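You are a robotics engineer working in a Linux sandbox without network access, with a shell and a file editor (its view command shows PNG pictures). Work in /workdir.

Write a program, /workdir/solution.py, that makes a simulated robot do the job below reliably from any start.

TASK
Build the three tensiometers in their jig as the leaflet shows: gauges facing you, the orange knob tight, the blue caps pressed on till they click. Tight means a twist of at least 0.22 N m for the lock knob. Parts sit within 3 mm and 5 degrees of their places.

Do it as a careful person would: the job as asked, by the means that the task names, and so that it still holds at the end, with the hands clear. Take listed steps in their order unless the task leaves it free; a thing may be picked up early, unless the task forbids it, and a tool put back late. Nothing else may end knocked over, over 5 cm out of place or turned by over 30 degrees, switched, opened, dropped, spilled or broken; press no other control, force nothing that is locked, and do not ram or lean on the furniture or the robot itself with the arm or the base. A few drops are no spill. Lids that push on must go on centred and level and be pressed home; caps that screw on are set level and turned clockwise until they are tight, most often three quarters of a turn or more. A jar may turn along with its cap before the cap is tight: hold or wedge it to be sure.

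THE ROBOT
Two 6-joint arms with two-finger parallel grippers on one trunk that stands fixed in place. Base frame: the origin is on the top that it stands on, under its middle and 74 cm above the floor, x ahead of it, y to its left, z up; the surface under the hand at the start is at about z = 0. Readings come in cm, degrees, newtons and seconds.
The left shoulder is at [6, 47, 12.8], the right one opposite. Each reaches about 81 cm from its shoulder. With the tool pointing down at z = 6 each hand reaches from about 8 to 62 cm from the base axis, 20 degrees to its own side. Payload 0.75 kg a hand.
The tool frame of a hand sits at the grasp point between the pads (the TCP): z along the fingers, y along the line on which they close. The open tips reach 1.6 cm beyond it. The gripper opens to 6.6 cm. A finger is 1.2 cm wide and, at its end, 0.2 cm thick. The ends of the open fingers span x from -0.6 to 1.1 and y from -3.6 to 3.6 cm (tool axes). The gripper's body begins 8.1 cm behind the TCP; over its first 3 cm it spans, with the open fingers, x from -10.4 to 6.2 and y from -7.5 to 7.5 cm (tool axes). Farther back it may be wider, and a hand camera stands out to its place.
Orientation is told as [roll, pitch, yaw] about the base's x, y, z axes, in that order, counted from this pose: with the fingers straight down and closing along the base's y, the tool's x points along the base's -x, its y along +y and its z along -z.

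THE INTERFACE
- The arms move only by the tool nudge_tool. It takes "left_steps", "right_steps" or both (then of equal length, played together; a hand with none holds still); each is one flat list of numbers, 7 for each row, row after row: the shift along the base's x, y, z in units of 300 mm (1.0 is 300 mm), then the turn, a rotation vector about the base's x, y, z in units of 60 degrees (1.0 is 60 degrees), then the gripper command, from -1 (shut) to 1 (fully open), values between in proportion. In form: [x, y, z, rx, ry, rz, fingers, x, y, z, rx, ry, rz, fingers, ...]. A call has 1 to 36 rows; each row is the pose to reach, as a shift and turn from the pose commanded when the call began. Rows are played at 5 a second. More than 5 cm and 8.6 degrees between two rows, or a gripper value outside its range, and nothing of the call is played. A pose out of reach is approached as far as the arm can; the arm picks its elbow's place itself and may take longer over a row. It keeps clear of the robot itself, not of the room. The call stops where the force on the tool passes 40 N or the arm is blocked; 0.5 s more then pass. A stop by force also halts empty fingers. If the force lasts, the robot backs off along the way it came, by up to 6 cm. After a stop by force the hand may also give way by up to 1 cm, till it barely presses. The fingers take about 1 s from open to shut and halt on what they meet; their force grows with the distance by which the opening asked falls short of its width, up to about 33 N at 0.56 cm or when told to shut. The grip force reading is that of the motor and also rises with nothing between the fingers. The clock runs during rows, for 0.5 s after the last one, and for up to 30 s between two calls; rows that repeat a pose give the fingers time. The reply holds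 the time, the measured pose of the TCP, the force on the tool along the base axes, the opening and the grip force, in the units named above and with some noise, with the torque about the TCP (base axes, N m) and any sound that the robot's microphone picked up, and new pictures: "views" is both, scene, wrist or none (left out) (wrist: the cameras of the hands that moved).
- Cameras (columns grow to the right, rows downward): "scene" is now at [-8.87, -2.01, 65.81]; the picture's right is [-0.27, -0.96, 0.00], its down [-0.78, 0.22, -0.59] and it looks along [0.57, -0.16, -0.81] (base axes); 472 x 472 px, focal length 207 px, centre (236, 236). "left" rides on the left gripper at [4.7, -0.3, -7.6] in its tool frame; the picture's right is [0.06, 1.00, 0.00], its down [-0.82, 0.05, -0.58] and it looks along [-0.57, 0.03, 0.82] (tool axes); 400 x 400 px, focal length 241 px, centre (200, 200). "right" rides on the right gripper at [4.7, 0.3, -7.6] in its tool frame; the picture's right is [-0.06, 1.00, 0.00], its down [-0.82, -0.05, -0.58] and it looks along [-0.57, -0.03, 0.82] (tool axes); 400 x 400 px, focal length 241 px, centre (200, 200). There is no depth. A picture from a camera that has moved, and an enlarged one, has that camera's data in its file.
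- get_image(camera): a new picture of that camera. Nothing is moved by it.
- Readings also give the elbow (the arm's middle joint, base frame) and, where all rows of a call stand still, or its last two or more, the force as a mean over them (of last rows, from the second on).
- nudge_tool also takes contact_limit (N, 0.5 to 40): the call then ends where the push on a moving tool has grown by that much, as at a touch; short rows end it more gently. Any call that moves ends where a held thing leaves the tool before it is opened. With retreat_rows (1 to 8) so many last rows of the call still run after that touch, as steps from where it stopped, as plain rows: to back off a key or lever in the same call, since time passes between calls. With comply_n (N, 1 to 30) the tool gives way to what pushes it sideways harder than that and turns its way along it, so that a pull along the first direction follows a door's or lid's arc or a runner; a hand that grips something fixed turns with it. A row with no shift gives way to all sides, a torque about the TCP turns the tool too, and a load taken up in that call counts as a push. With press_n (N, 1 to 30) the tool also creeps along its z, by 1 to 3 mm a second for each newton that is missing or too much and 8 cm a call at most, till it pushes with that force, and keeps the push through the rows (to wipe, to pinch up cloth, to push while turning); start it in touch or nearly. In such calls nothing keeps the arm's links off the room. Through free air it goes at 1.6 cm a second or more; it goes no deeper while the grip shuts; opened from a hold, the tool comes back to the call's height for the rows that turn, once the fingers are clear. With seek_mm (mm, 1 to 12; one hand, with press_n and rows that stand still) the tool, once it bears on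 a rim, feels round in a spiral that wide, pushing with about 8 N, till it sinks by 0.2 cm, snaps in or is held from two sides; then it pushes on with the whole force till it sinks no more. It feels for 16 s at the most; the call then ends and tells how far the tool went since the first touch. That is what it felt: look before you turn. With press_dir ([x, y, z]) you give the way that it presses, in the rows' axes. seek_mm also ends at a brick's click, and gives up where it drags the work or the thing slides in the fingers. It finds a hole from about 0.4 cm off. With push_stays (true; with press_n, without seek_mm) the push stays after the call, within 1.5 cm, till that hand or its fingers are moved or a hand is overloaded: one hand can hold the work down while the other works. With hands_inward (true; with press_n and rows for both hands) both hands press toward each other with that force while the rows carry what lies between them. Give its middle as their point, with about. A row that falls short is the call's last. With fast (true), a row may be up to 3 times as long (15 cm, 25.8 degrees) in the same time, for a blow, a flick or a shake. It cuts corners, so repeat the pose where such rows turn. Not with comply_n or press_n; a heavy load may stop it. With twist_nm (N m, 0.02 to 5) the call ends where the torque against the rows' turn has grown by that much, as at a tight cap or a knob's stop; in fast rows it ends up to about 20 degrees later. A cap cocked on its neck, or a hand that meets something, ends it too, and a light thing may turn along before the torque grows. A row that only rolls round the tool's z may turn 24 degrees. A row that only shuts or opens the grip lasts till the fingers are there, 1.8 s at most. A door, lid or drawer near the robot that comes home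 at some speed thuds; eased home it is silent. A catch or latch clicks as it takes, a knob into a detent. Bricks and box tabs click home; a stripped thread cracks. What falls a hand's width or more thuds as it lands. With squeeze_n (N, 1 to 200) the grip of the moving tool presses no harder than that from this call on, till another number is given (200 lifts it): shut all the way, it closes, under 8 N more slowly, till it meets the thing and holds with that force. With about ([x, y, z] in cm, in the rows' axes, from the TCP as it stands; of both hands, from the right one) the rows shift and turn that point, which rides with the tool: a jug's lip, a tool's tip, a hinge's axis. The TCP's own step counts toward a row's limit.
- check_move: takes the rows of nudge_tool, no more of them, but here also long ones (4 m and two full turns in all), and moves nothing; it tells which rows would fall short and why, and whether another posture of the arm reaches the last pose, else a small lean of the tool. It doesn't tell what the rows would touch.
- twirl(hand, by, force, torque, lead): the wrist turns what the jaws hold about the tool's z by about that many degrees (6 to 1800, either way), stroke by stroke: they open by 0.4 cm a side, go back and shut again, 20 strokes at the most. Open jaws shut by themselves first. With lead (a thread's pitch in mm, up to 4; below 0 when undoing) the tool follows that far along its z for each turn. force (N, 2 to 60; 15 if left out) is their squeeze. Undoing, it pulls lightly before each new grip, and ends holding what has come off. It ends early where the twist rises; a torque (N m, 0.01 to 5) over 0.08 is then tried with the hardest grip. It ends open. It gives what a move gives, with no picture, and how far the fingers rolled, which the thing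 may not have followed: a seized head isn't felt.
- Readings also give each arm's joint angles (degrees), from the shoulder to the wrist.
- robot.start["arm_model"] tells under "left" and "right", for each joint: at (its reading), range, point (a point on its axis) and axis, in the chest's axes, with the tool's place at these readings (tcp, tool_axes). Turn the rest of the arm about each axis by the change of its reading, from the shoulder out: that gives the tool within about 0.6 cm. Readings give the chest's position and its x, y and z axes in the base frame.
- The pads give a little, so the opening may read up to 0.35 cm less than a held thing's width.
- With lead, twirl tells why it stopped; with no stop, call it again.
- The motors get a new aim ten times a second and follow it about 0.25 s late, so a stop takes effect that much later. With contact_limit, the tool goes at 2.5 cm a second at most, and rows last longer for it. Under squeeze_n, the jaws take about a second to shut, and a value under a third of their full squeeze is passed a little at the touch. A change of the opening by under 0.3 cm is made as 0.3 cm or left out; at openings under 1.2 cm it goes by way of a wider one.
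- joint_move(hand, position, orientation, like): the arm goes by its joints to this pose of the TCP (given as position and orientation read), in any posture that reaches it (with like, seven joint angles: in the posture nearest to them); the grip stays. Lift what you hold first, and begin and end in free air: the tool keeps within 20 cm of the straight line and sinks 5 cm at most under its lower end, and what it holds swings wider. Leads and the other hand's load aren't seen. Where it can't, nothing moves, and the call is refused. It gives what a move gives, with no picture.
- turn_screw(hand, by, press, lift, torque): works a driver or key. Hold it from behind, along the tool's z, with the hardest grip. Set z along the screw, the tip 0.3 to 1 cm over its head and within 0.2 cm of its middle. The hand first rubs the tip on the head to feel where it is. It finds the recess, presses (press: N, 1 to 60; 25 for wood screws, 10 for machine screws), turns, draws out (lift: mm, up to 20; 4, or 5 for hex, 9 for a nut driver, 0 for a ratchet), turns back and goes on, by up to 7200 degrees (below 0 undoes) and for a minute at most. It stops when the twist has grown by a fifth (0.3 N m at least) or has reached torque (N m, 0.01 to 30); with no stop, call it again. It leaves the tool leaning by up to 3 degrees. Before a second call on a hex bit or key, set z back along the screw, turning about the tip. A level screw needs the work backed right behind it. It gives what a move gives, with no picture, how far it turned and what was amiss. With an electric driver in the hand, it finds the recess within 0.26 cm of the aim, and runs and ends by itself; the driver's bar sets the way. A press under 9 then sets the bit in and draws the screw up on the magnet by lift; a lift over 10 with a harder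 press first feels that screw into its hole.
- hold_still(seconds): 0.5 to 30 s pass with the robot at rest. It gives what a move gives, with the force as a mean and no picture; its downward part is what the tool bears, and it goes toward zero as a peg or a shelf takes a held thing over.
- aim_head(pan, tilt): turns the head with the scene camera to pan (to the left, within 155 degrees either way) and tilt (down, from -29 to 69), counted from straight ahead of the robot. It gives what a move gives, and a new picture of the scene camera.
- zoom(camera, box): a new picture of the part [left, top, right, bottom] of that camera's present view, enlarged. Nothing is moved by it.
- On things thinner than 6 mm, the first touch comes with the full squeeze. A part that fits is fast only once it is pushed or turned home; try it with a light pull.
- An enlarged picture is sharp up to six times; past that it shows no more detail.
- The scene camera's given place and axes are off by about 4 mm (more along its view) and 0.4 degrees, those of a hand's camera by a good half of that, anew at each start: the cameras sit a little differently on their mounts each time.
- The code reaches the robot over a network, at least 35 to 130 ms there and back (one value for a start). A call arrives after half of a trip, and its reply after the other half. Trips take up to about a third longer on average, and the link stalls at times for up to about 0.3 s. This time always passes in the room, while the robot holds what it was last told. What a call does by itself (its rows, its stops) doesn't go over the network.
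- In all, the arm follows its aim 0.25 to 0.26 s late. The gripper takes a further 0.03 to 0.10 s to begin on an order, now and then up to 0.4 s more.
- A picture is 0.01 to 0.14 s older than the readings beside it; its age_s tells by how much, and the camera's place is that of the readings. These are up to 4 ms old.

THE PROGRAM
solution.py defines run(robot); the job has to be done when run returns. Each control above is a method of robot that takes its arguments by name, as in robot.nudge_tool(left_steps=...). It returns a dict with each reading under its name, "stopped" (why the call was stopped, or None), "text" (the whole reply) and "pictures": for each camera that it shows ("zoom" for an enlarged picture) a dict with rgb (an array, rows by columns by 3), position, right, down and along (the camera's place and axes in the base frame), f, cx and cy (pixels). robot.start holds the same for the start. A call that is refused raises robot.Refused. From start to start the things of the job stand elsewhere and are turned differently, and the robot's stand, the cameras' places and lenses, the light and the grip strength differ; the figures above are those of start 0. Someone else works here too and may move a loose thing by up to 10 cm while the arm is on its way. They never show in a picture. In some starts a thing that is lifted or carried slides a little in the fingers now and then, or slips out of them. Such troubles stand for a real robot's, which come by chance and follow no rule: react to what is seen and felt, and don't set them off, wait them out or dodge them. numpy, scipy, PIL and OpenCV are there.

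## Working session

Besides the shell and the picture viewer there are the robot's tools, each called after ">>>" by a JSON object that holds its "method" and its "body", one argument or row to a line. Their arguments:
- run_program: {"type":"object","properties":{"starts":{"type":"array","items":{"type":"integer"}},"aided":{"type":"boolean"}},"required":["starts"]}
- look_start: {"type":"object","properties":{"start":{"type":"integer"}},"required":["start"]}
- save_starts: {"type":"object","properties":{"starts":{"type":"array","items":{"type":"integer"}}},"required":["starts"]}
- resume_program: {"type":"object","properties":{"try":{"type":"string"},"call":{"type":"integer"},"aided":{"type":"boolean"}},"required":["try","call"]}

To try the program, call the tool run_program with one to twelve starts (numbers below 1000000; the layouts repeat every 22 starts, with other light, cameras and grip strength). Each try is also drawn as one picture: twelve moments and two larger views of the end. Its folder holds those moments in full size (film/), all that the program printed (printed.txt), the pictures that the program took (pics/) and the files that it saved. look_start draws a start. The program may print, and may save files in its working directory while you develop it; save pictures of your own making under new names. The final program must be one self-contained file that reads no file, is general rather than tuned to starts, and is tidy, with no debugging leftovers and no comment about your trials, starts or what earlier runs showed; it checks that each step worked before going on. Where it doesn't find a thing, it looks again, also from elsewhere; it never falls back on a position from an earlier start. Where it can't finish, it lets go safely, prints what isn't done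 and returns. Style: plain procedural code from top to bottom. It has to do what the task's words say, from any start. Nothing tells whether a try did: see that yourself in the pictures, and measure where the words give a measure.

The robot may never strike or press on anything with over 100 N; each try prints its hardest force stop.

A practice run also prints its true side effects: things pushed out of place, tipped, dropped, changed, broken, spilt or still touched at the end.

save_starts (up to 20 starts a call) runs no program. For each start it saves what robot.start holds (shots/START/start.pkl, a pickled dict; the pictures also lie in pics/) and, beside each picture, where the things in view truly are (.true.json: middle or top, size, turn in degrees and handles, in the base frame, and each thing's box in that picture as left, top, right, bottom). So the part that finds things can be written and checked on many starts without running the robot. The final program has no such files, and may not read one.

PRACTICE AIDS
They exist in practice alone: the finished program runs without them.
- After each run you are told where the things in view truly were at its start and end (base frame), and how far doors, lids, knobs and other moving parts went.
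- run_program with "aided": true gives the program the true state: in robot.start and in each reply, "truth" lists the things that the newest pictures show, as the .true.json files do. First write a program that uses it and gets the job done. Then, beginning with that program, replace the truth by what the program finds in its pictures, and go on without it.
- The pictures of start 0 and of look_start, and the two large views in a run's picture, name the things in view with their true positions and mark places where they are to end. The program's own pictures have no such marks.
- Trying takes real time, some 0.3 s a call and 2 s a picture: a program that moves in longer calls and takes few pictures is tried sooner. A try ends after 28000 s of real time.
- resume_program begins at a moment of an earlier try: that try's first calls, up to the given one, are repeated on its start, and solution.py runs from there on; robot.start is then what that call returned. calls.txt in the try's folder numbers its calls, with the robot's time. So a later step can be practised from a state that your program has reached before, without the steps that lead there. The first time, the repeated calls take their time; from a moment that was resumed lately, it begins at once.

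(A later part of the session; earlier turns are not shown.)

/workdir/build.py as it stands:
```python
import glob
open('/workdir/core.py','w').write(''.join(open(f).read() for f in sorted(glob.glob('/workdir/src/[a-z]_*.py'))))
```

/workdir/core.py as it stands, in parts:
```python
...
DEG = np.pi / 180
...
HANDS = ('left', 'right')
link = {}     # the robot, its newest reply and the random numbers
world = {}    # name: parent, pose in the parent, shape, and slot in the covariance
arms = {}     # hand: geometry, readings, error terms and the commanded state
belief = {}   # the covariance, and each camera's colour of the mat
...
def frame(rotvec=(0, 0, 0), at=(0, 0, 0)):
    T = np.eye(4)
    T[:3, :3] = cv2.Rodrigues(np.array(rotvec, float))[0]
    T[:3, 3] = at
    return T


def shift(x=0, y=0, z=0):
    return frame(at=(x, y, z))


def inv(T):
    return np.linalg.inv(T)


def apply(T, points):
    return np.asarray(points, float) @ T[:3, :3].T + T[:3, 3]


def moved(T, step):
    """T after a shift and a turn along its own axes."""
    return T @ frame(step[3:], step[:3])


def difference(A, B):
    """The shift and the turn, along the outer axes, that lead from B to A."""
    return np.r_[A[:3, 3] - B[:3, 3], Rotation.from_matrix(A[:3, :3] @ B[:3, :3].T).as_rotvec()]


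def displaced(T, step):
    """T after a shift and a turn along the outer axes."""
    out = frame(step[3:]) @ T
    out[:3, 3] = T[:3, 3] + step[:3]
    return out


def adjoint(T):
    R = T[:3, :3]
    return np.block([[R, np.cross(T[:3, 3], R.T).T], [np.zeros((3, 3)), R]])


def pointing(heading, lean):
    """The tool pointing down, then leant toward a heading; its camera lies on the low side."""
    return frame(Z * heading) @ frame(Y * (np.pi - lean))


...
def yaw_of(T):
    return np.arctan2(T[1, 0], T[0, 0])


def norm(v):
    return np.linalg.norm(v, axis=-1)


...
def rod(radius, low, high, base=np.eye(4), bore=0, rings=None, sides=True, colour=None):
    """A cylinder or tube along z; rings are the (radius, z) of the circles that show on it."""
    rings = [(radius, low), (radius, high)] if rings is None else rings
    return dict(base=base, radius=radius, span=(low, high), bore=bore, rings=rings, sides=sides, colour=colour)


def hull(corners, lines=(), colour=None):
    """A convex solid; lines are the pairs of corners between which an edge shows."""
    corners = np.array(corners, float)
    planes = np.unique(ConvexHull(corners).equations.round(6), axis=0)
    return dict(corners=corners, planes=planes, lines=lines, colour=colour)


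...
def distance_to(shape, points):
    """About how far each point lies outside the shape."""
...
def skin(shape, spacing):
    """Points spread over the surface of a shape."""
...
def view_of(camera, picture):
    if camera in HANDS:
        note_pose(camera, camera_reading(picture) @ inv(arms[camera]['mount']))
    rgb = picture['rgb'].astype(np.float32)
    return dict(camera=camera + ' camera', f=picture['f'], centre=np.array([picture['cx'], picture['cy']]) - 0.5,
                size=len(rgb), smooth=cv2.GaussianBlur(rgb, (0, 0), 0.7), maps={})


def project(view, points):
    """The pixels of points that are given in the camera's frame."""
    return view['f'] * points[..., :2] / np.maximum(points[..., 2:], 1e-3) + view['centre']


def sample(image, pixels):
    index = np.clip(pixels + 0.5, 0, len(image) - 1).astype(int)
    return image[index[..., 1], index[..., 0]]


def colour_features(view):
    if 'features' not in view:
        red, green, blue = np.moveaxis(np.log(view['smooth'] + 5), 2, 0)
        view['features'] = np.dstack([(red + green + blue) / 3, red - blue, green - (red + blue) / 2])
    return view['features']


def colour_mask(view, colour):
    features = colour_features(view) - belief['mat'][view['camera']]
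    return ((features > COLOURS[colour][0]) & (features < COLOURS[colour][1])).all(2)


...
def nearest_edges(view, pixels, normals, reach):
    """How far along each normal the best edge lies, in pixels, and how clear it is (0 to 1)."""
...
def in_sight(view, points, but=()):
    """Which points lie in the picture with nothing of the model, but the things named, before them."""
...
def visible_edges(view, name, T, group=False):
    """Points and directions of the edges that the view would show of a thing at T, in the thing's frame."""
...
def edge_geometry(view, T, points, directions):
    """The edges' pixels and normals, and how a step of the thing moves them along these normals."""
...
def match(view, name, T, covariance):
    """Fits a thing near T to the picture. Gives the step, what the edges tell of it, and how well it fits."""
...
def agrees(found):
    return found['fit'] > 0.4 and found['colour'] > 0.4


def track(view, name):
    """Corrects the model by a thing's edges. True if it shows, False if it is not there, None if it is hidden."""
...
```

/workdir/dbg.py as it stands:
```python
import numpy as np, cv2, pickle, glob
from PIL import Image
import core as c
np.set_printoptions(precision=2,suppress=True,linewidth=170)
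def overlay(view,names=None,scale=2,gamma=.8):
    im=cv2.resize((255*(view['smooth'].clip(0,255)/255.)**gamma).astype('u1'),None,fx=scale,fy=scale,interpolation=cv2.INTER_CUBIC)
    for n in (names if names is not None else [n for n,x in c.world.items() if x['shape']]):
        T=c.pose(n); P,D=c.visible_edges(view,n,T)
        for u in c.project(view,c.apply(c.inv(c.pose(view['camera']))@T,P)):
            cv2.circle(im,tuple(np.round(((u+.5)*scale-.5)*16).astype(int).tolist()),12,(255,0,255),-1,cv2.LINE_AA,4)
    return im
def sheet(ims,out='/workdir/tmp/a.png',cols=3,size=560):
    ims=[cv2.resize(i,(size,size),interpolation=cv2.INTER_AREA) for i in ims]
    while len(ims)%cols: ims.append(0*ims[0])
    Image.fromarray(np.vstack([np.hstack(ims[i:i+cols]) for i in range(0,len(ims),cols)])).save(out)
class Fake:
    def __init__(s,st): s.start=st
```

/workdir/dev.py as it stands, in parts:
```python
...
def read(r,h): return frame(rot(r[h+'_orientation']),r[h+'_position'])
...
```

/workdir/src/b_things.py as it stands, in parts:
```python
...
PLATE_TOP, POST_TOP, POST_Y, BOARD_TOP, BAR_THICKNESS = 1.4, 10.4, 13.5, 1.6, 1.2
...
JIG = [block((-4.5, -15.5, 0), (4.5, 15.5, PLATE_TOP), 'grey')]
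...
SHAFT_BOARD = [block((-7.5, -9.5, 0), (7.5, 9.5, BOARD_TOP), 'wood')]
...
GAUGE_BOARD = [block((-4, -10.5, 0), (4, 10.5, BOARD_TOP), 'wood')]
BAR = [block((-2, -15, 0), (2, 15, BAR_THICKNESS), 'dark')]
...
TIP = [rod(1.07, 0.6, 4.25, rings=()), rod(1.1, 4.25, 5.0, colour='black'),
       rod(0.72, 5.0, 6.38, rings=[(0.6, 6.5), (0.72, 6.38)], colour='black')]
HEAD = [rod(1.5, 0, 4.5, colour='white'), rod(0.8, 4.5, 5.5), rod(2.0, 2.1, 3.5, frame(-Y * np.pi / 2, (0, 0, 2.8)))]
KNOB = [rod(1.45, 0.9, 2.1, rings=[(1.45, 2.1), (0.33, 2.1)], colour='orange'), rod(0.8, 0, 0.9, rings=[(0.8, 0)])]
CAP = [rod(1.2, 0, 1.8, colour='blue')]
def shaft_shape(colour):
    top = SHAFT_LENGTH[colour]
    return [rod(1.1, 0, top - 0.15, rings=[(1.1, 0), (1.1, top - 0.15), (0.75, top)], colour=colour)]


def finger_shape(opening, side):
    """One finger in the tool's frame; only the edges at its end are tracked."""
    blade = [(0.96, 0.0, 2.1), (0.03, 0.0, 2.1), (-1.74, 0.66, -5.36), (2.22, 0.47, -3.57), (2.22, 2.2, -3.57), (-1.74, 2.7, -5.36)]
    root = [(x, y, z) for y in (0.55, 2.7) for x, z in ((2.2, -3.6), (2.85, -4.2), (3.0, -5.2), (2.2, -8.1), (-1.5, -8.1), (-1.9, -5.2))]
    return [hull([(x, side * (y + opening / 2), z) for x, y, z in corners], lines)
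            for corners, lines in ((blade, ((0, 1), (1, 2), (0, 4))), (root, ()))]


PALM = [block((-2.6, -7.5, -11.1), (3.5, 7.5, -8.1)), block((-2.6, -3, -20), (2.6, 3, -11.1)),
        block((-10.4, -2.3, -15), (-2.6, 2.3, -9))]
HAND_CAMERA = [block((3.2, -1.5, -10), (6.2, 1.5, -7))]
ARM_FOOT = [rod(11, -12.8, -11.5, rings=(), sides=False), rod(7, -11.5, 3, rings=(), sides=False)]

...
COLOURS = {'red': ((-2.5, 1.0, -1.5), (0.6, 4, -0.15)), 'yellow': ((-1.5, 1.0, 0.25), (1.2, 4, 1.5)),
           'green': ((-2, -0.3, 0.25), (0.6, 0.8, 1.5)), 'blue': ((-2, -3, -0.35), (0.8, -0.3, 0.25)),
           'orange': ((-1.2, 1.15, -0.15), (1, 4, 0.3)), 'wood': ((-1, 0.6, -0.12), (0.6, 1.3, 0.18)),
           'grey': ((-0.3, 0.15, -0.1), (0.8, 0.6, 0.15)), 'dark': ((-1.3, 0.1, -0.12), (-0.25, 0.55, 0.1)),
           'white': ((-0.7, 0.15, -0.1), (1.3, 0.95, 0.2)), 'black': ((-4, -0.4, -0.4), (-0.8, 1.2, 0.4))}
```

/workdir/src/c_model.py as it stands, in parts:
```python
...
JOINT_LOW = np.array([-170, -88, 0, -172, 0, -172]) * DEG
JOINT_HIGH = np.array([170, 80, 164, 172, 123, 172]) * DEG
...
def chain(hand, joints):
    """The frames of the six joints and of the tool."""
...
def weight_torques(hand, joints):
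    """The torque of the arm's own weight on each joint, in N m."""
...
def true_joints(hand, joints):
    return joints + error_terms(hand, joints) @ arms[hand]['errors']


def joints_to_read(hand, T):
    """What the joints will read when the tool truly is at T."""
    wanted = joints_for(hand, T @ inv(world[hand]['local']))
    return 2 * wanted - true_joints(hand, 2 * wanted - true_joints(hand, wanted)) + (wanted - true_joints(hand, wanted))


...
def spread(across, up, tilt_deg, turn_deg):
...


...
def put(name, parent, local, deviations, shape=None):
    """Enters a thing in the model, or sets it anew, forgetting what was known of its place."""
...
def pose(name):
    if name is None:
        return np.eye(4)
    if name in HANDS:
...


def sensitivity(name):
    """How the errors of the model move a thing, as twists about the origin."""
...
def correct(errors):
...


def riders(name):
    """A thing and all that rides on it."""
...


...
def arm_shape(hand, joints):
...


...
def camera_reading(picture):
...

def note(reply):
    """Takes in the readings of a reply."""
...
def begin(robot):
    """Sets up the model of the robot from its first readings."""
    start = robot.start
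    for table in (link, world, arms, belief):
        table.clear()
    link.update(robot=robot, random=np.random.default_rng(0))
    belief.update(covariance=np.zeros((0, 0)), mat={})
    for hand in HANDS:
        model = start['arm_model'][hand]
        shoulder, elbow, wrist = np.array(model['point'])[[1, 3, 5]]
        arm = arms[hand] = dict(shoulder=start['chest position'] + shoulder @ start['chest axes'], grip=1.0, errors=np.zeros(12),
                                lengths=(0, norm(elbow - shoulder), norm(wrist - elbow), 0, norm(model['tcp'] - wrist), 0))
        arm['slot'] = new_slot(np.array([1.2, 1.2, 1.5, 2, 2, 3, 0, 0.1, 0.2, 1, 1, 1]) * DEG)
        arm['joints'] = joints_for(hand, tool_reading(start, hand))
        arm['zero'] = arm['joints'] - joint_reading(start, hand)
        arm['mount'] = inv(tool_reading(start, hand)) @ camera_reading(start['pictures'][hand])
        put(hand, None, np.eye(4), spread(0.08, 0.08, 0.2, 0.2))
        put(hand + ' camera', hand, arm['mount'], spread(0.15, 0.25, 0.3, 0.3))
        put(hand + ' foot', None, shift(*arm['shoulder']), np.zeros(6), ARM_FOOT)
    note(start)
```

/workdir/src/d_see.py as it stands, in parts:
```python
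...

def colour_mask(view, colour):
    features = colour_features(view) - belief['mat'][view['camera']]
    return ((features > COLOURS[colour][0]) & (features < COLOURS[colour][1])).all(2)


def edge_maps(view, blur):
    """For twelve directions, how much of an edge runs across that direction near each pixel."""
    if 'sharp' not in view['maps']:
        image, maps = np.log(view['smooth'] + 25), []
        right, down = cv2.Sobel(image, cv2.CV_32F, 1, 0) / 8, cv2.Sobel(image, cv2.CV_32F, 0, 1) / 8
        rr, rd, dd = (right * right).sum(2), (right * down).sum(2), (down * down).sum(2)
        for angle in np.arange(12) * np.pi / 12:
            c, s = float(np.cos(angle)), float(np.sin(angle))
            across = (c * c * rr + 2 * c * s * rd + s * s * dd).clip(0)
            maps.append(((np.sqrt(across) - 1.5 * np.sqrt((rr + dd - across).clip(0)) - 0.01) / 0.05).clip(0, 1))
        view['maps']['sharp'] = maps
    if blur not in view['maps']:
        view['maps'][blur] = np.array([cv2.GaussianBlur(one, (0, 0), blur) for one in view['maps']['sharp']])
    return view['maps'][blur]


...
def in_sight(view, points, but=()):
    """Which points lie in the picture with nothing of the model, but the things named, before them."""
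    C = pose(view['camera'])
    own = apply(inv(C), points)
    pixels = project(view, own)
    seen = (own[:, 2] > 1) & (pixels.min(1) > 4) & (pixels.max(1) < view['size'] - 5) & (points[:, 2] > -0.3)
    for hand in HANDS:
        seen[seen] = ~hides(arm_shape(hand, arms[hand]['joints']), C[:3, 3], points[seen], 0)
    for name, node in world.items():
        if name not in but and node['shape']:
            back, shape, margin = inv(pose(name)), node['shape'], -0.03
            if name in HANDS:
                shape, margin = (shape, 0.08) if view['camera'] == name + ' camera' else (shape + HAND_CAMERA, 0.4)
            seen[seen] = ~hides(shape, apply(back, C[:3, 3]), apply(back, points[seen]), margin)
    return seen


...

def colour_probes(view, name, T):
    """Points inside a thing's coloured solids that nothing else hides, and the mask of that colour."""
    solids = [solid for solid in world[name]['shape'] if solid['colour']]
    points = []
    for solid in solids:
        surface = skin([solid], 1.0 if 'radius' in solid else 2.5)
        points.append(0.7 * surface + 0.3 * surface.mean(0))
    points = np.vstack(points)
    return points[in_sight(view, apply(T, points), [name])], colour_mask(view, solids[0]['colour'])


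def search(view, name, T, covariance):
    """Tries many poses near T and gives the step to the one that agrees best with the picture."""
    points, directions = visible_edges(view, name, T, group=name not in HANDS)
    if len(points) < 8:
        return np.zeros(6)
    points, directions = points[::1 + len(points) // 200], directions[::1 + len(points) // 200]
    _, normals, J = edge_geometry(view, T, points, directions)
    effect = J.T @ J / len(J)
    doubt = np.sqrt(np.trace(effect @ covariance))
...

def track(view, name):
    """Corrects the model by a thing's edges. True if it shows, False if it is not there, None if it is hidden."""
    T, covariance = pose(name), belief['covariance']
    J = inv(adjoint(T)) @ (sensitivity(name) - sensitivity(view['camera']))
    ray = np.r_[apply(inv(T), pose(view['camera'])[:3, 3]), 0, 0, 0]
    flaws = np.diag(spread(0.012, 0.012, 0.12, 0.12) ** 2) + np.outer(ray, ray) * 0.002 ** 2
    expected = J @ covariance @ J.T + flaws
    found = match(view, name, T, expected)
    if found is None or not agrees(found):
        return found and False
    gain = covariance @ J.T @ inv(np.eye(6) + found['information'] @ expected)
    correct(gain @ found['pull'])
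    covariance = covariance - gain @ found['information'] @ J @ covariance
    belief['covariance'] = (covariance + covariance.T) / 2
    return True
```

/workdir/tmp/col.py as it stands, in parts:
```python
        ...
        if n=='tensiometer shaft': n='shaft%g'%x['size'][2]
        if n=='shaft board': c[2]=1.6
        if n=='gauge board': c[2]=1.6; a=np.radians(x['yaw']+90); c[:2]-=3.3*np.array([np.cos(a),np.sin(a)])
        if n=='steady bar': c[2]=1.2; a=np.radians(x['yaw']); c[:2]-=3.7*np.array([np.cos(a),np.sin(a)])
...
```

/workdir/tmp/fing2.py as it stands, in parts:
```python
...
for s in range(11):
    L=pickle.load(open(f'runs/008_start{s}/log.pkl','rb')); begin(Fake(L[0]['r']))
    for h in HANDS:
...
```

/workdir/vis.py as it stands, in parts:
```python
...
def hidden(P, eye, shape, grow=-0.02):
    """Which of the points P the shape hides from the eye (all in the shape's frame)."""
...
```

```bash
cd /workdir && python3 - <<'E'
import re
s=open('src/b_things.py').read()
a=s.index("    blade = ["); b=s.index("    return [hull([(x, side")
s=s[:a]+"""    blade = [(0.86, 0.0, 1.72), (-0.17, 0.0, 1.69), (-2.74, 0.715, -5.36), (2.08, 0.47, -3.98), (1.79, 2.746, -3.57), (-2.4, 2.6, -5.36)]
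    root = [(x, y, z) for y in (0.55, 2.7) for x, z in ((2.08, -3.98), (2.7, -4.6), (2.8, -5.4), (2.2, -8.1), (-2.0, -8.1), (-2.7, -5.5))]
"""+s[b:]
open('src/b_things.py','w').write(s)
s=open('src/c_model.py').read()
s=s.replace("spread(0.15, 0.25, 0.3, 0.3))","spread(0.18, 0.35, 0.25, 0.25))")
s=s.replace("""    return 2 * wanted - true_joints(hand, 2 * wanted - true_joints(hand, wanted)) + (wanted - true_joints(hand, wanted))""","""    guess = 2 * wanted - true_joints(hand, wanted)
    return guess + wanted - true_joints(hand, guess)""")
open('src/c_model.py','w').write(s)
E
cat > src/e_find.py <<'E'


# ---------------------------------------------------------------- finding things

UPRIGHT = np.eye(4)
ON_PEG = spread(0.04, 0.01, 0.6, 0)
LOST = shift(z=-200)


def learn_mat(view):
    """Notes the mat's colour as this camera shows it."""
    points = np.mgrid[8:46:1.5, -66:40:1.5, 0:1].reshape(3, -1).T
    points = points[in_sight(view, points)]
    pixels = project(view, apply(inv(pose(view['camera'])), points))
    belief['mat'][view['camera']] = np.median(sample(colour_features(view), pixels), 0)


def patches(view, colour, height):
    """The middles and areas of the patches of a colour, taken to lie at this height over the table."""
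    mask = cv2.morphologyEx(colour_mask(view, colour).astype(np.uint8), cv2.MORPH_OPEN, np.ones((3, 3)))
    count, labels = cv2.connectedComponents(cv2.dilate(mask, np.ones((3, 3))))
    rows, columns = np.nonzero(mask)
    C = pose(view['camera'])
    rays = np.c_[(np.c_[columns, rows] - view['centre']) / view['f'], np.ones(len(rows))] @ C[:3, :3].T
    depths = (C[2, 3] - height) / (-rays[:, 2]).clip(0.05)
    points, areas = C[:3, 3] + rays * depths[:, None], (depths / view['f']) ** 2 / (-rays[:, 2]).clip(0.05)
    near = (np.abs(points[:, 0] - 22) < 32) & (np.abs(points[:, 1] + 12) < 66)
    members = [near & (labels[rows, columns] == label) for label in range(1, count)]
    return [(np.average(points[member], 0, areas[member]), areas[member].sum()) for member in members if member.any()]


def find(name, views, rests=(UPRIGHT,)):
    """Searches the views for a thing that rests on the table in one of these ways, and enters it in the model."""
    solids = [solid for solid in world[name]['shape'] if solid['colour']]
    body, whole = skin(solids, 0.7), skin(world[name]['shape'], 0.7)
    sizes = np.sort(np.ptp(body, axis=0))
    others = [pose(other)[:3, 3] for other, node in world.items() if other != name and node['shape'] is world[name]['shape']]
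    deviations = spread(0.3 + 0.06 * sizes[2], 0.15, 0.6, 12)
    best, best_score = LOST, 0
    for view, rest in ((view, rest) for view in views for rest in rests):
        rest = shift(z=-apply(rest, whole)[:, 2].min()) @ rest
        middle = apply(rest, body.mean(0))
        own = np.kron(np.eye(2), rest[:3, :3])
        symmetric = len(world[name]['shape']) < 3 and abs(rest[2, 2]) > 0.99
        for centre, area in patches(view, solids[0]['colour'], middle[2]):
            if not 0.2 * sizes[0] * sizes[1] + 0.1 * sizes[1] * sizes[2] < area < 3 * sizes[1] * sizes[2]:
                continue
            for yaw in np.arange(1 if symmetric else 12) * 30 * DEG:
                T = frame(Z * yaw, centre) @ shift(*-middle) @ rest
                world[name].update(parent=None, local=T)
                found = match(view, name, T, own.T @ np.diag(deviations ** 2) @ own)
                if found is None or not agrees(found):
                    continue
                T = world[name]['local'] = moved(T, found['step'])
                score = found['fit'] * found['colour'] * group_fit(view, name) * np.sqrt(found['count'] * norm(T[:3, 3] - pose(view['camera'])[:3, 3]) / view['f'])
                if score > best_score and all(norm(T[:3, 3] - other) > 1.5 for other in others):
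                    best, best_score, best_view, best_rest = T, score, view, rest
    if best_score:
        yaw = Rotation.from_matrix(best[:3, :3] @ best_rest[:3, :3].T).as_euler('xyz')[2]
        best = frame(Z * yaw, best[:3, 3] * (1, 1, 0)) @ shift(z=best_rest[2, 3]) @ frame(difference(best_rest, np.eye(4))[3:])
        put(name, None, best, np.zeros(6))
        loosen_on_table(name, 0.6, 3)
        if track(best_view, name):
            return True
    put(name, None, LOST, np.zeros(6))
    return False


def group_fit(view, name):
    """The share of the edges of a thing and its riders that the picture bears out."""
    pixels, normals, _ = edge_geometry(view, pose(name), *visible_edges(view, name, pose(name), group=True))
    return np.mean(nearest_edges(view, pixels, normals, 2)[1]) if len(pixels) else 0


def loosen_on_table(name, across, turn_deg):
    """Takes in that a thing may have slid and turned on the table."""
    own, slot = np.kron(np.eye(2), pose(name)[:3, :3]), world[name]['slot']
    belief['covariance'][slot, slot] += own.T @ np.diag(spread(across, 0.01, 0.05, turn_deg) ** 2) @ own


def list_things():
    """Enters all things in the model, as yet unfound; the parts ride on their boards."""
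    for name, shape in (('jig', JIG), ('shaft board', SHAFT_BOARD), ('gauge board', GAUGE_BOARD), ('bar', BAR), ('knob', KNOB)):
        put(name, None, LOST, np.zeros(6), shape)
    for index, colour in enumerate(('green', 'red', 'yellow')):
        put(f'tip {index}', 'shaft board', shift(-4.2, 6.2 * (1 - index), BOARD_TOP), spread(0.08, 0.03, 2, 0), TIP)
        put(f'{colour} shaft', 'shaft board', shift(4.2, 6.2 * (1 - index), BOARD_TOP), ON_PEG, shaft_shape(colour))
        put(f'head {index}', 'gauge board', shift(1.2, 7 * (1 - index), BOARD_TOP), ON_PEG + spread(0, 0, 0, 12), HEAD)
        put(f'cap {index}', None, LOST, np.zeros(6), CAP)
E
python3 build.py && cat > tmp/tfind.py <<'E'
import sys,time,json; sys.path.insert(0,'/workdir')
from dbg import *
from core import *
import core
m0=core.match; last={}
def m(view,name,T,cov):
    f=m0(view,name,T,cov); last[name]=f; return f
core.match=m
for s in map(int,sys.argv[1:]):
    L=pickle.load(open(f'runs/008_start{s}/log.pkl','rb')); begin(Fake(L[0]['r'])); note(L[3]['r']); list_things(); t=time.time()
    put('scene camera',None,camera_reading(L[3]['r']['pictures']['scene']),spread(.3,.55,.4,.4))
    learn_mat(view_of('scene',L[3]['r']['pictures']['scene']))
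    V=[view_of('scene',L[i]['r']['pictures']['zoom']) for i in(4,5,6)]
    tr=json.load(open(f'shots/{s}/pics/000_scene.true.json'))['things']; out=[]
    for n in('jig','shaft board','gauge board','bar','knob','cap 0','cap 1','cap 2'):
        ok=find(n,V); f=last.get(n)
        out.append('%s %d %s'%(n,ok,f and '%.2f/%.2f'%(f['fit'],f['colour'])))
    for v in V:
        for n in world:
            if world[n]['shape'] and n not in HANDS and 'foot' not in n and track(v,n)==False: out.append('!%s %.2f/%.2f'%(n,last[n]['fit'],last[n]['colour']))
    print(s,'%.0fs'%(time.time()-t),'; '.join(out))
    e=[]
    for n in('shaft board','gauge board','bar','knob','cap 0','cap 1','cap 2'):
        d=[pose(n)[:2,3]-x['centre'][:2] for x in tr if n.split()[0] in x['name'].split() and ('board' in n)==('board' in x['name'])]
        if d: e.append(min(d,key=norm))
    print('  jig',pose('jig')[:2,3],'%.1f'%(yaw_of(pose('jig'))/DEG),np.array(e).T.ravel())
sheet([overlay(v) for v in V],size=640)
E
OMP_NUM_THREADS=1 python3 tmp/tfind.py 0 4
```

```text
0 28s jig 1 0.84/0.82; shaft board 1 0.85/0.98; gauge board 1 0.91/0.96; bar 1 0.96/0.86; knob 1 0.75/0.98; cap 0 1 0.89/1.00; cap 1 1 0.89/1.00; cap 2 1 0.86/1.00
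  jig [ 31.32 -12.71] -0.3 [ 0.88  0.66  0.7   0.57  0.55  0.62  0.54 -0.6  -0.74 -0.59 -0.72 -0.66 -0.68 -0.62]
4 31s jig 1 0.85/0.80; shaft board 1 0.89/1.00; gauge board 1 0.89/0.99; bar 1 0.97/0.88; knob 1 0.87/1.00; cap 0 1 0.87/1.00; cap 1 1 0.86/1.00; cap 2 1 0.84/1.00
  jig [ 35.46 -26.75] 179.7 [-0.17 -0.11 -0.41 -0.32 -0.29 -0.34  0.27  0.38  0.37  0.39  0.36  0.44]
```

View /workdir/tmp/a.png

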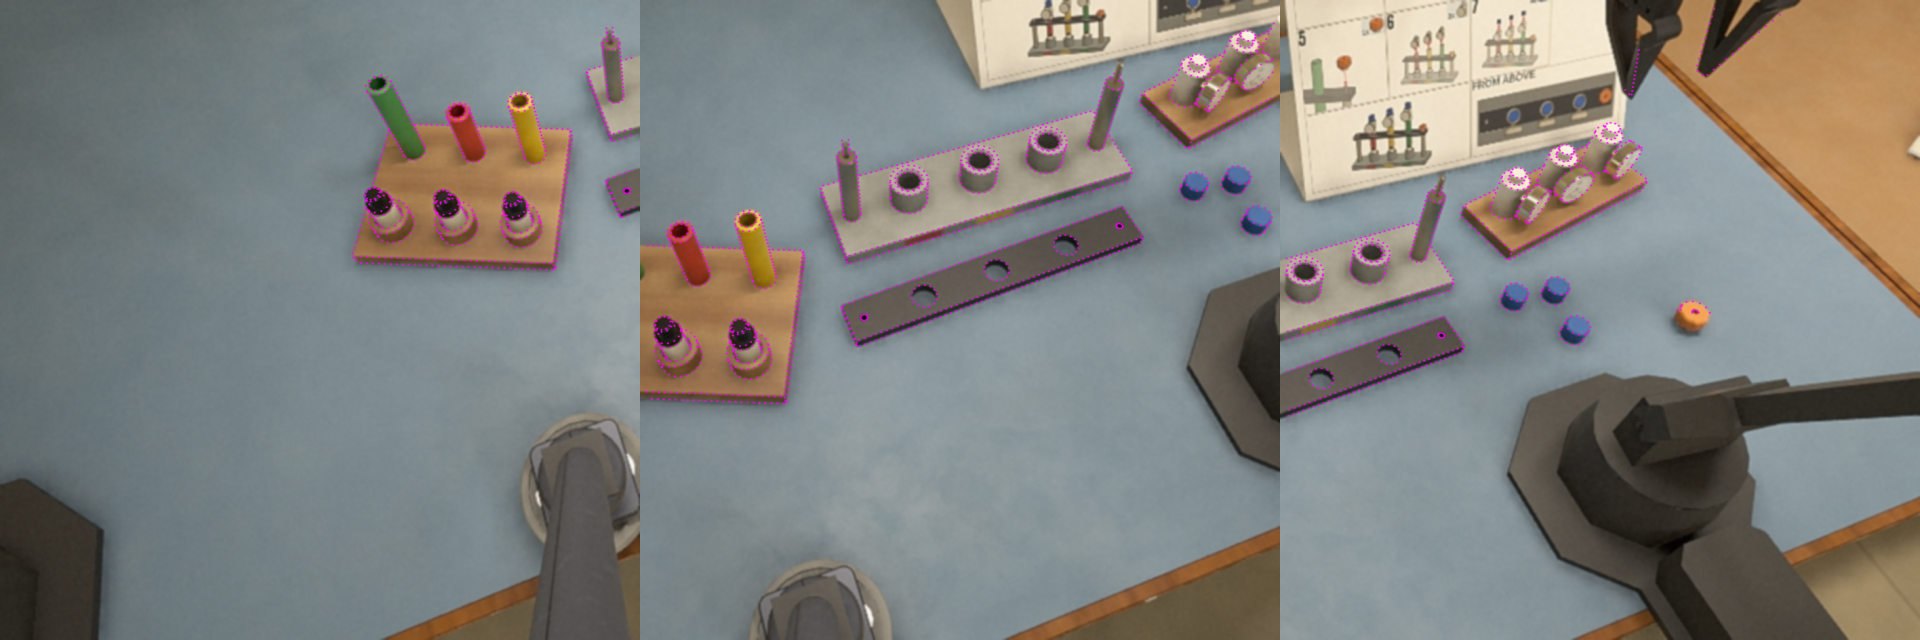

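```bash
cd /workdir && python3 - <<'E'
s=open('src/d_see.py').read()
a=s.index("def colour_mask"); b=s.index("def edge_maps")
s=s[:a]+'''def colour_mask(view, colour):
    if colour not in view['maps']:
        features = colour_features(view) - belief['mat'][view['camera']]
        view['maps'][colour] = ((features > COLOURS[colour][0]) & (features < COLOURS[colour][1])).all(2)
    return view['maps'][colour]


'''+s[b:]
a=s.index("def colour_probes"); b=s.index("def search")
s=s[:a]+'''def colour_probes(view, name, T):
    """Points inside a thing's coloured solids that nothing else hides, and the mask of that colour."""
    solids = [solid for solid in world[name]['shape'] if solid['colour']]
    for solid in solids:
        if 'probes' not in solid:
            surface = skin([solid], 1.0 if 'radius' in solid else 2.5)
            solid['probes'] = 0.7 * surface + 0.3 * surface.mean(0)
    points = np.vstack([solid['probes'] for solid in solids])
    return points[in_sight(view, apply(T, points), [name])], colour_mask(view, solids[0]['colour'])


'''+s[b:]
a=s.index("def track(")
s=s[:a]+'''def track(view, name, within=None):
    """Corrects the model by a thing's edges. True if it shows, False if it is not there, None if it is hidden."""
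    T, covariance = pose(name), belief['covariance']
    J = inv(adjoint(T)) @ (sensitivity(name) - sensitivity(view['camera']))
    ray = np.r_[apply(inv(T), pose(view['camera'])[:3, 3]), 0, 0, 0]
    flaws = np.diag(spread(0.012, 0.012, 0.12, 0.12) ** 2) + np.outer(ray, ray) * 0.002 ** 2
    expected = J @ covariance @ J.T + flaws
    found = match(view, name, T, expected if within is None else within)
    if found is None or not agrees(found):
        return found and False
    gain = covariance @ J.T @ inv(np.eye(6) + found['information'] @ expected)
    correct(gain @ found['pull'])
    covariance = covariance - gain @ found['information'] @ J @ covariance
    belief['covariance'] = (covariance + covariance.T) / 2
    return True


def snap(camera, points=None):
    """A picture from a camera, enlarged to hold these points if any are given."""
    first = link['robot'].start['pictures'][camera]
    size = len(first['rgb'])
    box = np.array([0, 0, size, size])
    if points is not None:
        lens = dict(f=first['f'], centre=np.array([first['cx'], first['cy']]))
        pixels = project(lens, apply(inv(pose(camera + ' camera')), points)).clip(0, size)
        half = np.clip(np.ptp(pixels, axis=0).max() / 2 + 6, size / 10, size / 2)
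        middle = np.clip((pixels.min(0) + pixels.max(0)) / 2, half, size - half)
        box = np.r_[middle - half, middle + half]
    return view_of(camera, link['robot'].zoom(camera=camera, box=[int(edge) for edge in box])['pictures']['zoom'])
'''
s=s.replace("""    for name, node in world.items():
        if name not in but and node['shape']:
            back, shape, margin = inv(pose(name)), node['shape'], -0.03
""","""    for name, node in world.items():
        if name not in but and node['shape'] and seen.any():
            back, shape, margin = inv(pose(name)), node['shape'], -0.03
""")
open('src/d_see.py','w').write(s)
s=open('src/e_find.py').read()
s=s.replace("""        loosen_on_table(name, 0.6, 3)
        if track(best_view, name):""","""        loosen_on_table(name, 4, 15)
        if track(best_view, name, np.diag(spread(0.2, 0.2, 1, 1) ** 2)):""")
s=s.replace("""            for yaw in np.arange(1 if symmetric else 12) * 30 * DEG:""","""            for yaw in np.arange(*((1,) if symmetric else (-2, 4) if name in ('jig', 'bar') else (12,))) * 30 * DEG:""")
s+='''

def mark_leaflet(view):
    """Enters the leaflet's stand as an obstacle that leans back from where its white foot begins."""
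    points = np.mgrid[36:75:0.5, -90:50:1.0, 0:1].reshape(3, -1).T
    points = points[in_sight(view, points)]
    white = cv2.morphologyEx(colour_mask(view, 'white').astype(np.uint8), cv2.MORPH_OPEN, np.ones((5, 5)))
    points = points[sample(white, project(view, apply(inv(pose(view['camera'])), points))) > 0]
    if len(points) > 100:
        foot = np.percentile(points[:, 0], 0.5)
        left = np.percentile(points[points[:, 0] < foot + 6, 1], 99) + 2
        corners = [(x, y, z) for y in (0, -48) for x, z in ((0, 0), (20, 0), (9, 28), (14, 28))]
        put('leaflet', None, shift(foot, left), np.zeros(6), [hull(corners)])
'''
open('src/e_find.py','w').write(s)
s=open('src/c_model.py').read()
s=s.replace("""    note(start)
""","""    put('mast', None, np.eye(4), np.zeros(6), MAST)
    note(start)
    for hand, arm in arms.items():
        arm['aim'] = arm['joints'] + sag(hand, arm['joints'])
""")
open('src/c_model.py','w').write(s)
s=open('src/b_things.py').read()
s=s.replace("ARM_FOOT = [rod(11, -12.8, -11.5, rings=(), sides=False), rod(7, -11.5, 3, rings=(), sides=False)]","ARM_FOOT = [rod(10.2, -12.8, -12, rings=(), sides=False), rod(7, -12, 3, rings=(), sides=False)]\nMAST = [rod(4, 0, 45, shift(-1), rings=(), sides=False)]")
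open('src/b_things.py','w').write(s)
E
cat > src/f_move.py <<'E'


# ---------------------------------------------------------------- moving

FRICTION = np.array([0.35, 0.5, 0.45, 0.25, 0.25, 0.4]) * DEG
SOFTNESS = np.array([0, 0.12, 0.17, 0, 0, 0]) * DEG
PAD = np.array([0.33, 0, 0.8])


def sag(hand, joints):
    """How far the command must lead the joints to bear the arm's weight."""
    return -SOFTNESS * weight_torques(hand, joints)


def send(hand, commands, **options):
    """Plays joint commands as rows; the last one becomes the arm's aim."""
    arm = arms[hand]
    origin = chain(hand, arm['aim'])[6]
    rows = [np.r_[difference(chain(hand, command)[6], origin) / np.repeat([30, 60 * DEG], 3), arm['grip']] for command in commands]
    reply = note(link['robot'].nudge_tool(**{hand + '_steps': np.concatenate(rows).tolist()}, **options))
    arm['aim'] = commands[-1]
    if reply['stopped'] or 'out of reach' in reply['text'] or 'press_n' in options:
        arm['aim'] = arm['joints'] + sag(hand, arm['joints'])
    return reply


def follow(hand, path, **options):
    """Leads the joints along a path of readings, with the command ahead by their friction."""
    arm = arms[hand]
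    anchor = arm['joints']
    lead, commands = arm['aim'] - anchor - sag(hand, anchor), []
    for joints in path:
        moving = np.abs(joints - anchor) > 0.04 * DEG
        lead, anchor = np.where(moving, np.sign(joints - anchor) * FRICTION, lead), np.where(moving, joints, anchor)
        commands.append(anchor + sag(hand, anchor) + lead)
    for first in range(0, len(commands), 36):
        reply = send(hand, commands[first:first + 36], **options)
        if reply['stopped']:
            break
    return reply


def straight(hand, start, goal, pace):
    """The joint readings along a straight way of the tool, pace cm apart."""
    step = difference(goal, start)
    count = 1 + int(max(norm(step[:3]) / pace, norm(step[3:]) / (5 * DEG)))
    return [joints_to_read(hand, displaced(start, step * (index + 1) / count)) for index in range(count)]


def swing(hand, start, goal):
    """The joint readings along a way that is straight in the joints."""
    fine = np.linspace(start, goal, 13)
    tools = [chain(hand, joints)[6] for joints in fine]
    steps = np.array([difference(b, a) for a, b in zip(tools, tools[1:])])
    count = 1 + int(12 * max(norm(steps[:, :3]).max() / 3.2, norm(steps[:, 3:]).max() / (6.5 * DEG), np.abs(fine[1] - start).max() / (9 * DEG)))
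    return list(np.linspace(start, goal, count + 1)[1:])


def move(hand, goal, pace=1.0, **options):
    return follow(hand, straight(hand, pose(hand), goal, pace), **options)


def set_fingers(hand, opening, **options):
    arms[hand]['grip'] = float(np.clip(opening / 3.3 - 1, -1, 1))
    return send(hand, [arms[hand]['aim']] * 2, **options)


def load_of(hand):
    return next((name for name, node in world.items() if node['parent'] == hand and node['shape']), None)


def obstacles(hand, but=()):
    """The shapes and places of all that this hand should keep off."""
    other = HANDS[1 - HANDS.index(hand)]
    found = [(node['shape'], inv(pose(name))) for name, node in world.items()
             if node['shape'] and name not in but and name not in riders(hand) and pose(name)[2, 3] > -50]
    return found + [(arm_shape(other, arms[other]['joints']), np.eye(4))]


def hand_points(opening):
    """Points on the outside of a hand with this opening, in the tool's frame."""
    if 'skin' not in link:
        link['skin'] = skin(finger_shape(0, 1), 0.9), skin(PALM + HAND_CAMERA, 2.0)
    finger = link['skin'][0] + Y * opening / 2
    return np.vstack([finger, finger * (1, -1, 1), link['skin'][1]])


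def clearance(points, things):
    """How far the points keep from the table and the things."""
    least = points[:, 2].min()
    for shape, back in things:
        own = apply(back, points)
        near = norm(own) < reach_of(shape) + 3
        if near.any():
            least = min(least, distance_to(shape, own[near]).min())
    return least


def reach_of(shape):
    """How far a shape reaches from its origin."""
    return max(norm(solid['corners']).max() if 'planes' in solid else
               norm(solid['base'][:3, 3]) + np.hypot(solid['radius'], np.abs(solid['span']).max()) for solid in shape)


def strain(joints):
    """A cost that grows near the joints' limits, a stretched elbow and a straight wrist."""
    if (joints < JOINT_LOW).any() or (joints > JOINT_HIGH).any() or joints[2] < 22 * DEG or joints[4] < 12 * DEG:
        return np.inf
    margin = np.minimum(joints - JOINT_LOW, JOINT_HIGH - joints)[[0, 1, 3, 5]].min()
    lacks = np.array([55 * DEG - joints[2], 35 * DEG - joints[4], 15 * DEG - margin, joints[4] - 112 * DEG]).clip(0)
    return ((lacks / (12 * DEG)) ** 2).sum() + 0.15 * joints[3] ** 2 + 0.05 * joints[5] ** 2


def raised(hand, T, height):
    """The tool's pose lifted to a height, and drawn in toward the shoulder as far as that needs."""
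    T = shift(z=max(0, height - T[2, 3])) @ T
    inward = (arms[hand]['shoulder'] - T[:3, 3]) * (1, 1, 0)
    while joints_to_read(hand, T)[2] < 25 * DEG and norm(T[:2, 3] - arms[hand]['shoulder'][:2]) > 25:
        T = shift(*inward / norm(inward)) @ T
    return T


def travel(hand, goal):
    """Takes the hand to a pose by the lowest way that is clear."""
    start, things, load = pose(hand), obstacles(hand), load_of(hand)
    points = hand_points(arms[hand]['opening'])
    if load:
        points = np.vstack([points, apply(world[load]['local'], skin(world[load]['shape'], 1.5))])
    needed = min(2.5, *(clearance(apply(T, points), things) - 0.3 for T in (start, goal)))
    best, best_room = None, -np.inf
    for height in (0, 12, 17, 22, 27, 32, 37):
        up, over = raised(hand, start, height), raised(hand, goal, height)
        path = straight(hand, start, up, 2.5) + swing(hand, joints_to_read(hand, up), joints_to_read(hand, over)) + straight(hand, over, goal, 2.0)
        room = min(clearance(apply(chain(hand, true_joints(hand, joints))[6], points), things) for joints in path)
        if room > best_room and is_playable(hand, path):
            best, best_room = path, room
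        if best_room >= needed:
            break
    return best_room > min(needed, 0.5) and not follow(hand, best + best[-1:])['stopped']


def is_playable(hand, path):
    """Whether a path keeps within the joints' range, in small steps."""
    path = np.array([arms[hand]['joints']] + path)
    return (path > JOINT_LOW - 2 * DEG).all() and (path < JOINT_HIGH + 2 * DEG).all() and np.abs(np.diff(path, axis=0)).max() < 25 * DEG


def park_pose(hand):
    return shift(*arms[hand]['shoulder'] * (1, 1, 0)) @ shift(21, 0, 30) @ pointing(0, 0)
E
cat > src/g_plan.py <<'E'


# ---------------------------------------------------------------- planning a grip

def grip_frame(heading, lean, height):
    """The tool's pose in a part's frame, with the pads on the part's axis at this height."""
    return shift(z=height) @ pointing(heading, lean) @ shift(*-PAD)


def pose_cost(hand, T, rise, points, things):
    """What speaks against working at this pose of the tool and coming to it from above."""
    above = shift(z=rise) @ T
    low, high = joints_to_read(hand, T), joints_to_read(hand, above)
    cost = strain(low) + strain(high) / 2
    if cost == np.inf or np.abs(high - low).max() > 60 * DEG:
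        return np.inf
    room = min(clearance(apply(at, points), things) for at in (T, above))
    return cost + (max(0, 2.0 - room) / 0.8) ** 2 if room > 0.15 else np.inf


def plan_grip(name, goal, spec):
    """Chooses the hand and the grip that suit both the place of a part and its goal."""
    best, best_cost, T = None, np.inf, pose(name)
    points = hand_points(spec['opening'])
    for hand in HANDS:
        things = obstacles(hand, [name])
        for lean, height, dislike in spec['grips']:
            grips = [grip_frame(heading * DEG, lean * DEG, height) for heading in spec['headings']]
            sets = np.array([pose_cost(hand, goal @ grip, spec['rise'], points, things) for grip in grips])
            if sets.min() + dislike >= best_cost:
                continue
            takes = np.array([pose_cost(hand, T @ grip, spec['lift'], points, things) for grip in grips])
            take, set_ = (takes.argmin(), sets.argmin()) if spec['round'] else ((takes + sets).argmin(),) * 2
            if takes[take] + sets[set_] + dislike < best_cost:
                best, best_cost = (hand, grips[take], grips[set_]), takes[take] + sets[set_] + dislike
    return best
E
python3 build.py && cat >> dbg.py <<'E'
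LOG=[]; CNT=[0]
class Rec:
    def __init__(s,robot):
        s.robot=robot; s.start=robot.start; s.Refused=robot.Refused; LOG.append(dict(call='start',args={},r=robot.start,n=0))
    def __getattr__(s,name):
        def f(**kw):
            pre={h:(a['joints'].copy(),a.get('aim',a['joints']).copy()) for h,a in c.arms.items()}
            r=getattr(s.robot,name)(**kw); CNT[0]+=1
            LOG.append(dict(call=name,args=kw,r=r,n=CNT[0],pre=pre))
            if r.get('stopped'): say('STOPPED',r['stopped'])
            for line in r['text'].split('\n'):
                if not line.startswith(('t:','left_','right_','chest','head pan','left joints','right joints')) and name!='zoom' and line.strip(): say('  text:',line[:300])
            return r
        return f
OUT=[]
def say(*a):
    line='%d '%CNT[0]+' '.join('%.2f'%x if isinstance(x,float) else str(x) for x in a); OUT.append(line)
    open('log.txt','a').write(line+'\n')
def dump(): pickle.dump(LOG,open('log.pkl','wb'))
LAST={}
def hook(save=True):
    m0,t0,s0=c.match,c.track,c.snap
    def match(view,name,T,cov): LAST[name]=f=m0(view,name,T,cov); return f
    def track(view,name,within=None):
        r=t0(view,name,within); f=LAST[name]
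        if f: say('   track',view['camera'],name,r,'n',f['count'],'fit %.2f col %.2f'%(f['fit'],f['colour']),'step',f['step']*[1,1,1,57.3,57.3,57.3])
        return r
    c.match,c.track=match,track
def shot(view,tag='',names=None):
    cv2.imwrite('ov_%04d_%s.jpg'%(CNT[0],tag.replace(' ','_')),overlay(view,names)[...,::-1])
def d6(A,B): return c.difference(A,B)*[1,1,1,57.3,57.3,57.3]
E
cat > tmp/tplan.py <<'E'
import sys,time,json; sys.path.insert(0,'/workdir')
from dbg import *
from core import *
import core
for s in map(int,sys.argv[1:]):
    L=pickle.load(open(f'runs/008_start{s}/log.pkl','rb')); begin(Fake(L[0]['r'])); note(L[3]['r']); list_things(); t=time.time()
    put('scene camera',None,camera_reading(L[3]['r']['pictures']['scene']),spread(.3,.55,.4,.4))
    full=view_of('scene',L[3]['r']['pictures']['scene']); learn_mat(full)
    V=[view_of('scene',L[i]['r']['pictures']['zoom']) for i in(4,5,6)]
    ok=[find(n,V) for n in('jig','shaft board','gauge board','bar','knob','cap 0','cap 1','cap 2')]
    for v in V:
        for n in world:
            if world[n]['shape'] and n not in HANDS and n not in('left foot','right foot','mast') and track(v,n)==False: print('!',n)
    mark_leaflet(full)
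    tr=json.load(open(f'shots/{s}/pics/000_scene.true.json'))['things']
    print(s,'%.0fs'%(time.time()-t),all(ok),'jig',pose('jig')[:2,3],'%.1f'%(yaw_of(pose('jig'))/DEG),'leaflet',pose('leaflet')[:2,3],[np.array(x['centre'][:2])+[-9.65,21] for x in tr if x['name']=='leaflet'])
    pickle.dump((world,arms,belief),open(f'tmp/w{s}.pkl','wb'))
E
OMP_NUM_THREADS=1 python3 tmp/tplan.py 0 1 2 3 4 5 & OMP_NUM_THREADS=1 python3 tmp/tplan.py 6 7 8 9 10; wait
```

```text
6 13s True jig [30.46 -1.98] 0.2 leaflet [36.   13.84] []
! green shaft
! red shaft
7 13s True jig [ 35.5  -27.21] -0.3 leaflet [ 45.   -33.96] [array([ 53.85, -42.7 ])]
8 13s True jig [ 36.02 -26.95] -0.1 leaflet [ 41.5  -22.58] [array([ 50.35, -30.3 ])]
9 13s False jig [ 30.91 -22.37] -0.3 leaflet [37.26 -9.  ] [array([ 51.55, -35.  ])]
10 15s True jig [26.33 -6.83] 0.3 leaflet [ 40.31 -22.57] []
0 13s True jig [ 31.53 -12.49] -0.2 leaflet [37. -2.] []
1 13s True jig [ 31.17 -12.12] -0.2 leaflet [42.56  2.4 ] []
2 14s True jig [ 30.81 -12.24] -0.5 leaflet [ 45.   -13.85] []
! bar
3 13s True jig [ 31.28 -12.16] -0.2 leaflet [37.29  5.  ] []
4 17s True jig [ 35.55 -26.87] -0.3 leaflet [ 44.5  -17.08] [array([ 46.95, -33.2 ])]
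5 15s True jig [ 30.88 -11.83] 0.2 leaflet [36.5   2.61] []
```

```bash
cd /workdir && python3 - <<'E'
s=open('src/b_things.py').read()
s=s.replace("'black': ((-4, -0.4, -0.4), (-0.8, 1.2, 0.4))}","'black': ((-4, -0.4, -0.4), (-0.8, 1.2, 0.4)),\n           'paper': ((0.25, 0.15, -0.1), (1.5, 0.7, 0.15))}")
open('src/b_things.py','w').write(s)
s=open('src/e_find.py').read()
s=s.replace("colour_mask(view, 'white').astype","colour_mask(view, 'paper').astype")
open('src/e_find.py','w').write(s)
s=open('tmp/tplan.py').read()
s=s.replace("import core\n","import core,dbg\nhook(); dbg.say=lambda *a:None; ims=[]\n").replace("core.","core.").replace("track(v,n)==False: print('!',n)","core.track(v,n)==False: print('!',n,LAST[n]['count'],LAST[n]['fit'],LAST[n]['colour'])").replace("all(ok)","np.array(ok)*1")
s+="    ims+=[overlay(v) for v in V]\nsheet(ims,size=520)\n"
open('tmp/tplan.py','w').write(s)
E
python3 build.py; OMP_NUM_THREADS=1 python3 tmp/tplan.py 3 7 9
```

```text
! bar 15 0.9733024115639846 0.4
3 13s [1 1 1 1 1 1 1 1] jig [ 31.28 -12.16] -0.2 leaflet [ 53.5 -22. ] []
! green shaft 59 0.030839507708649454 0.0
! red shaft 61 0.006435061374735294 0.0
7 13s [1 1 1 1 1 1 1 1] jig [ 35.5  -27.21] -0.3 leaflet [ 53.5 -43. ] [array([ 53.85, -42.7 ])]
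9 12s [1 1 1 1 1 1 1 0] jig [ 30.91 -22.37] -0.3 leaflet [ 51.5 -35. ] [array([ 51.55, -35.  ])]
```

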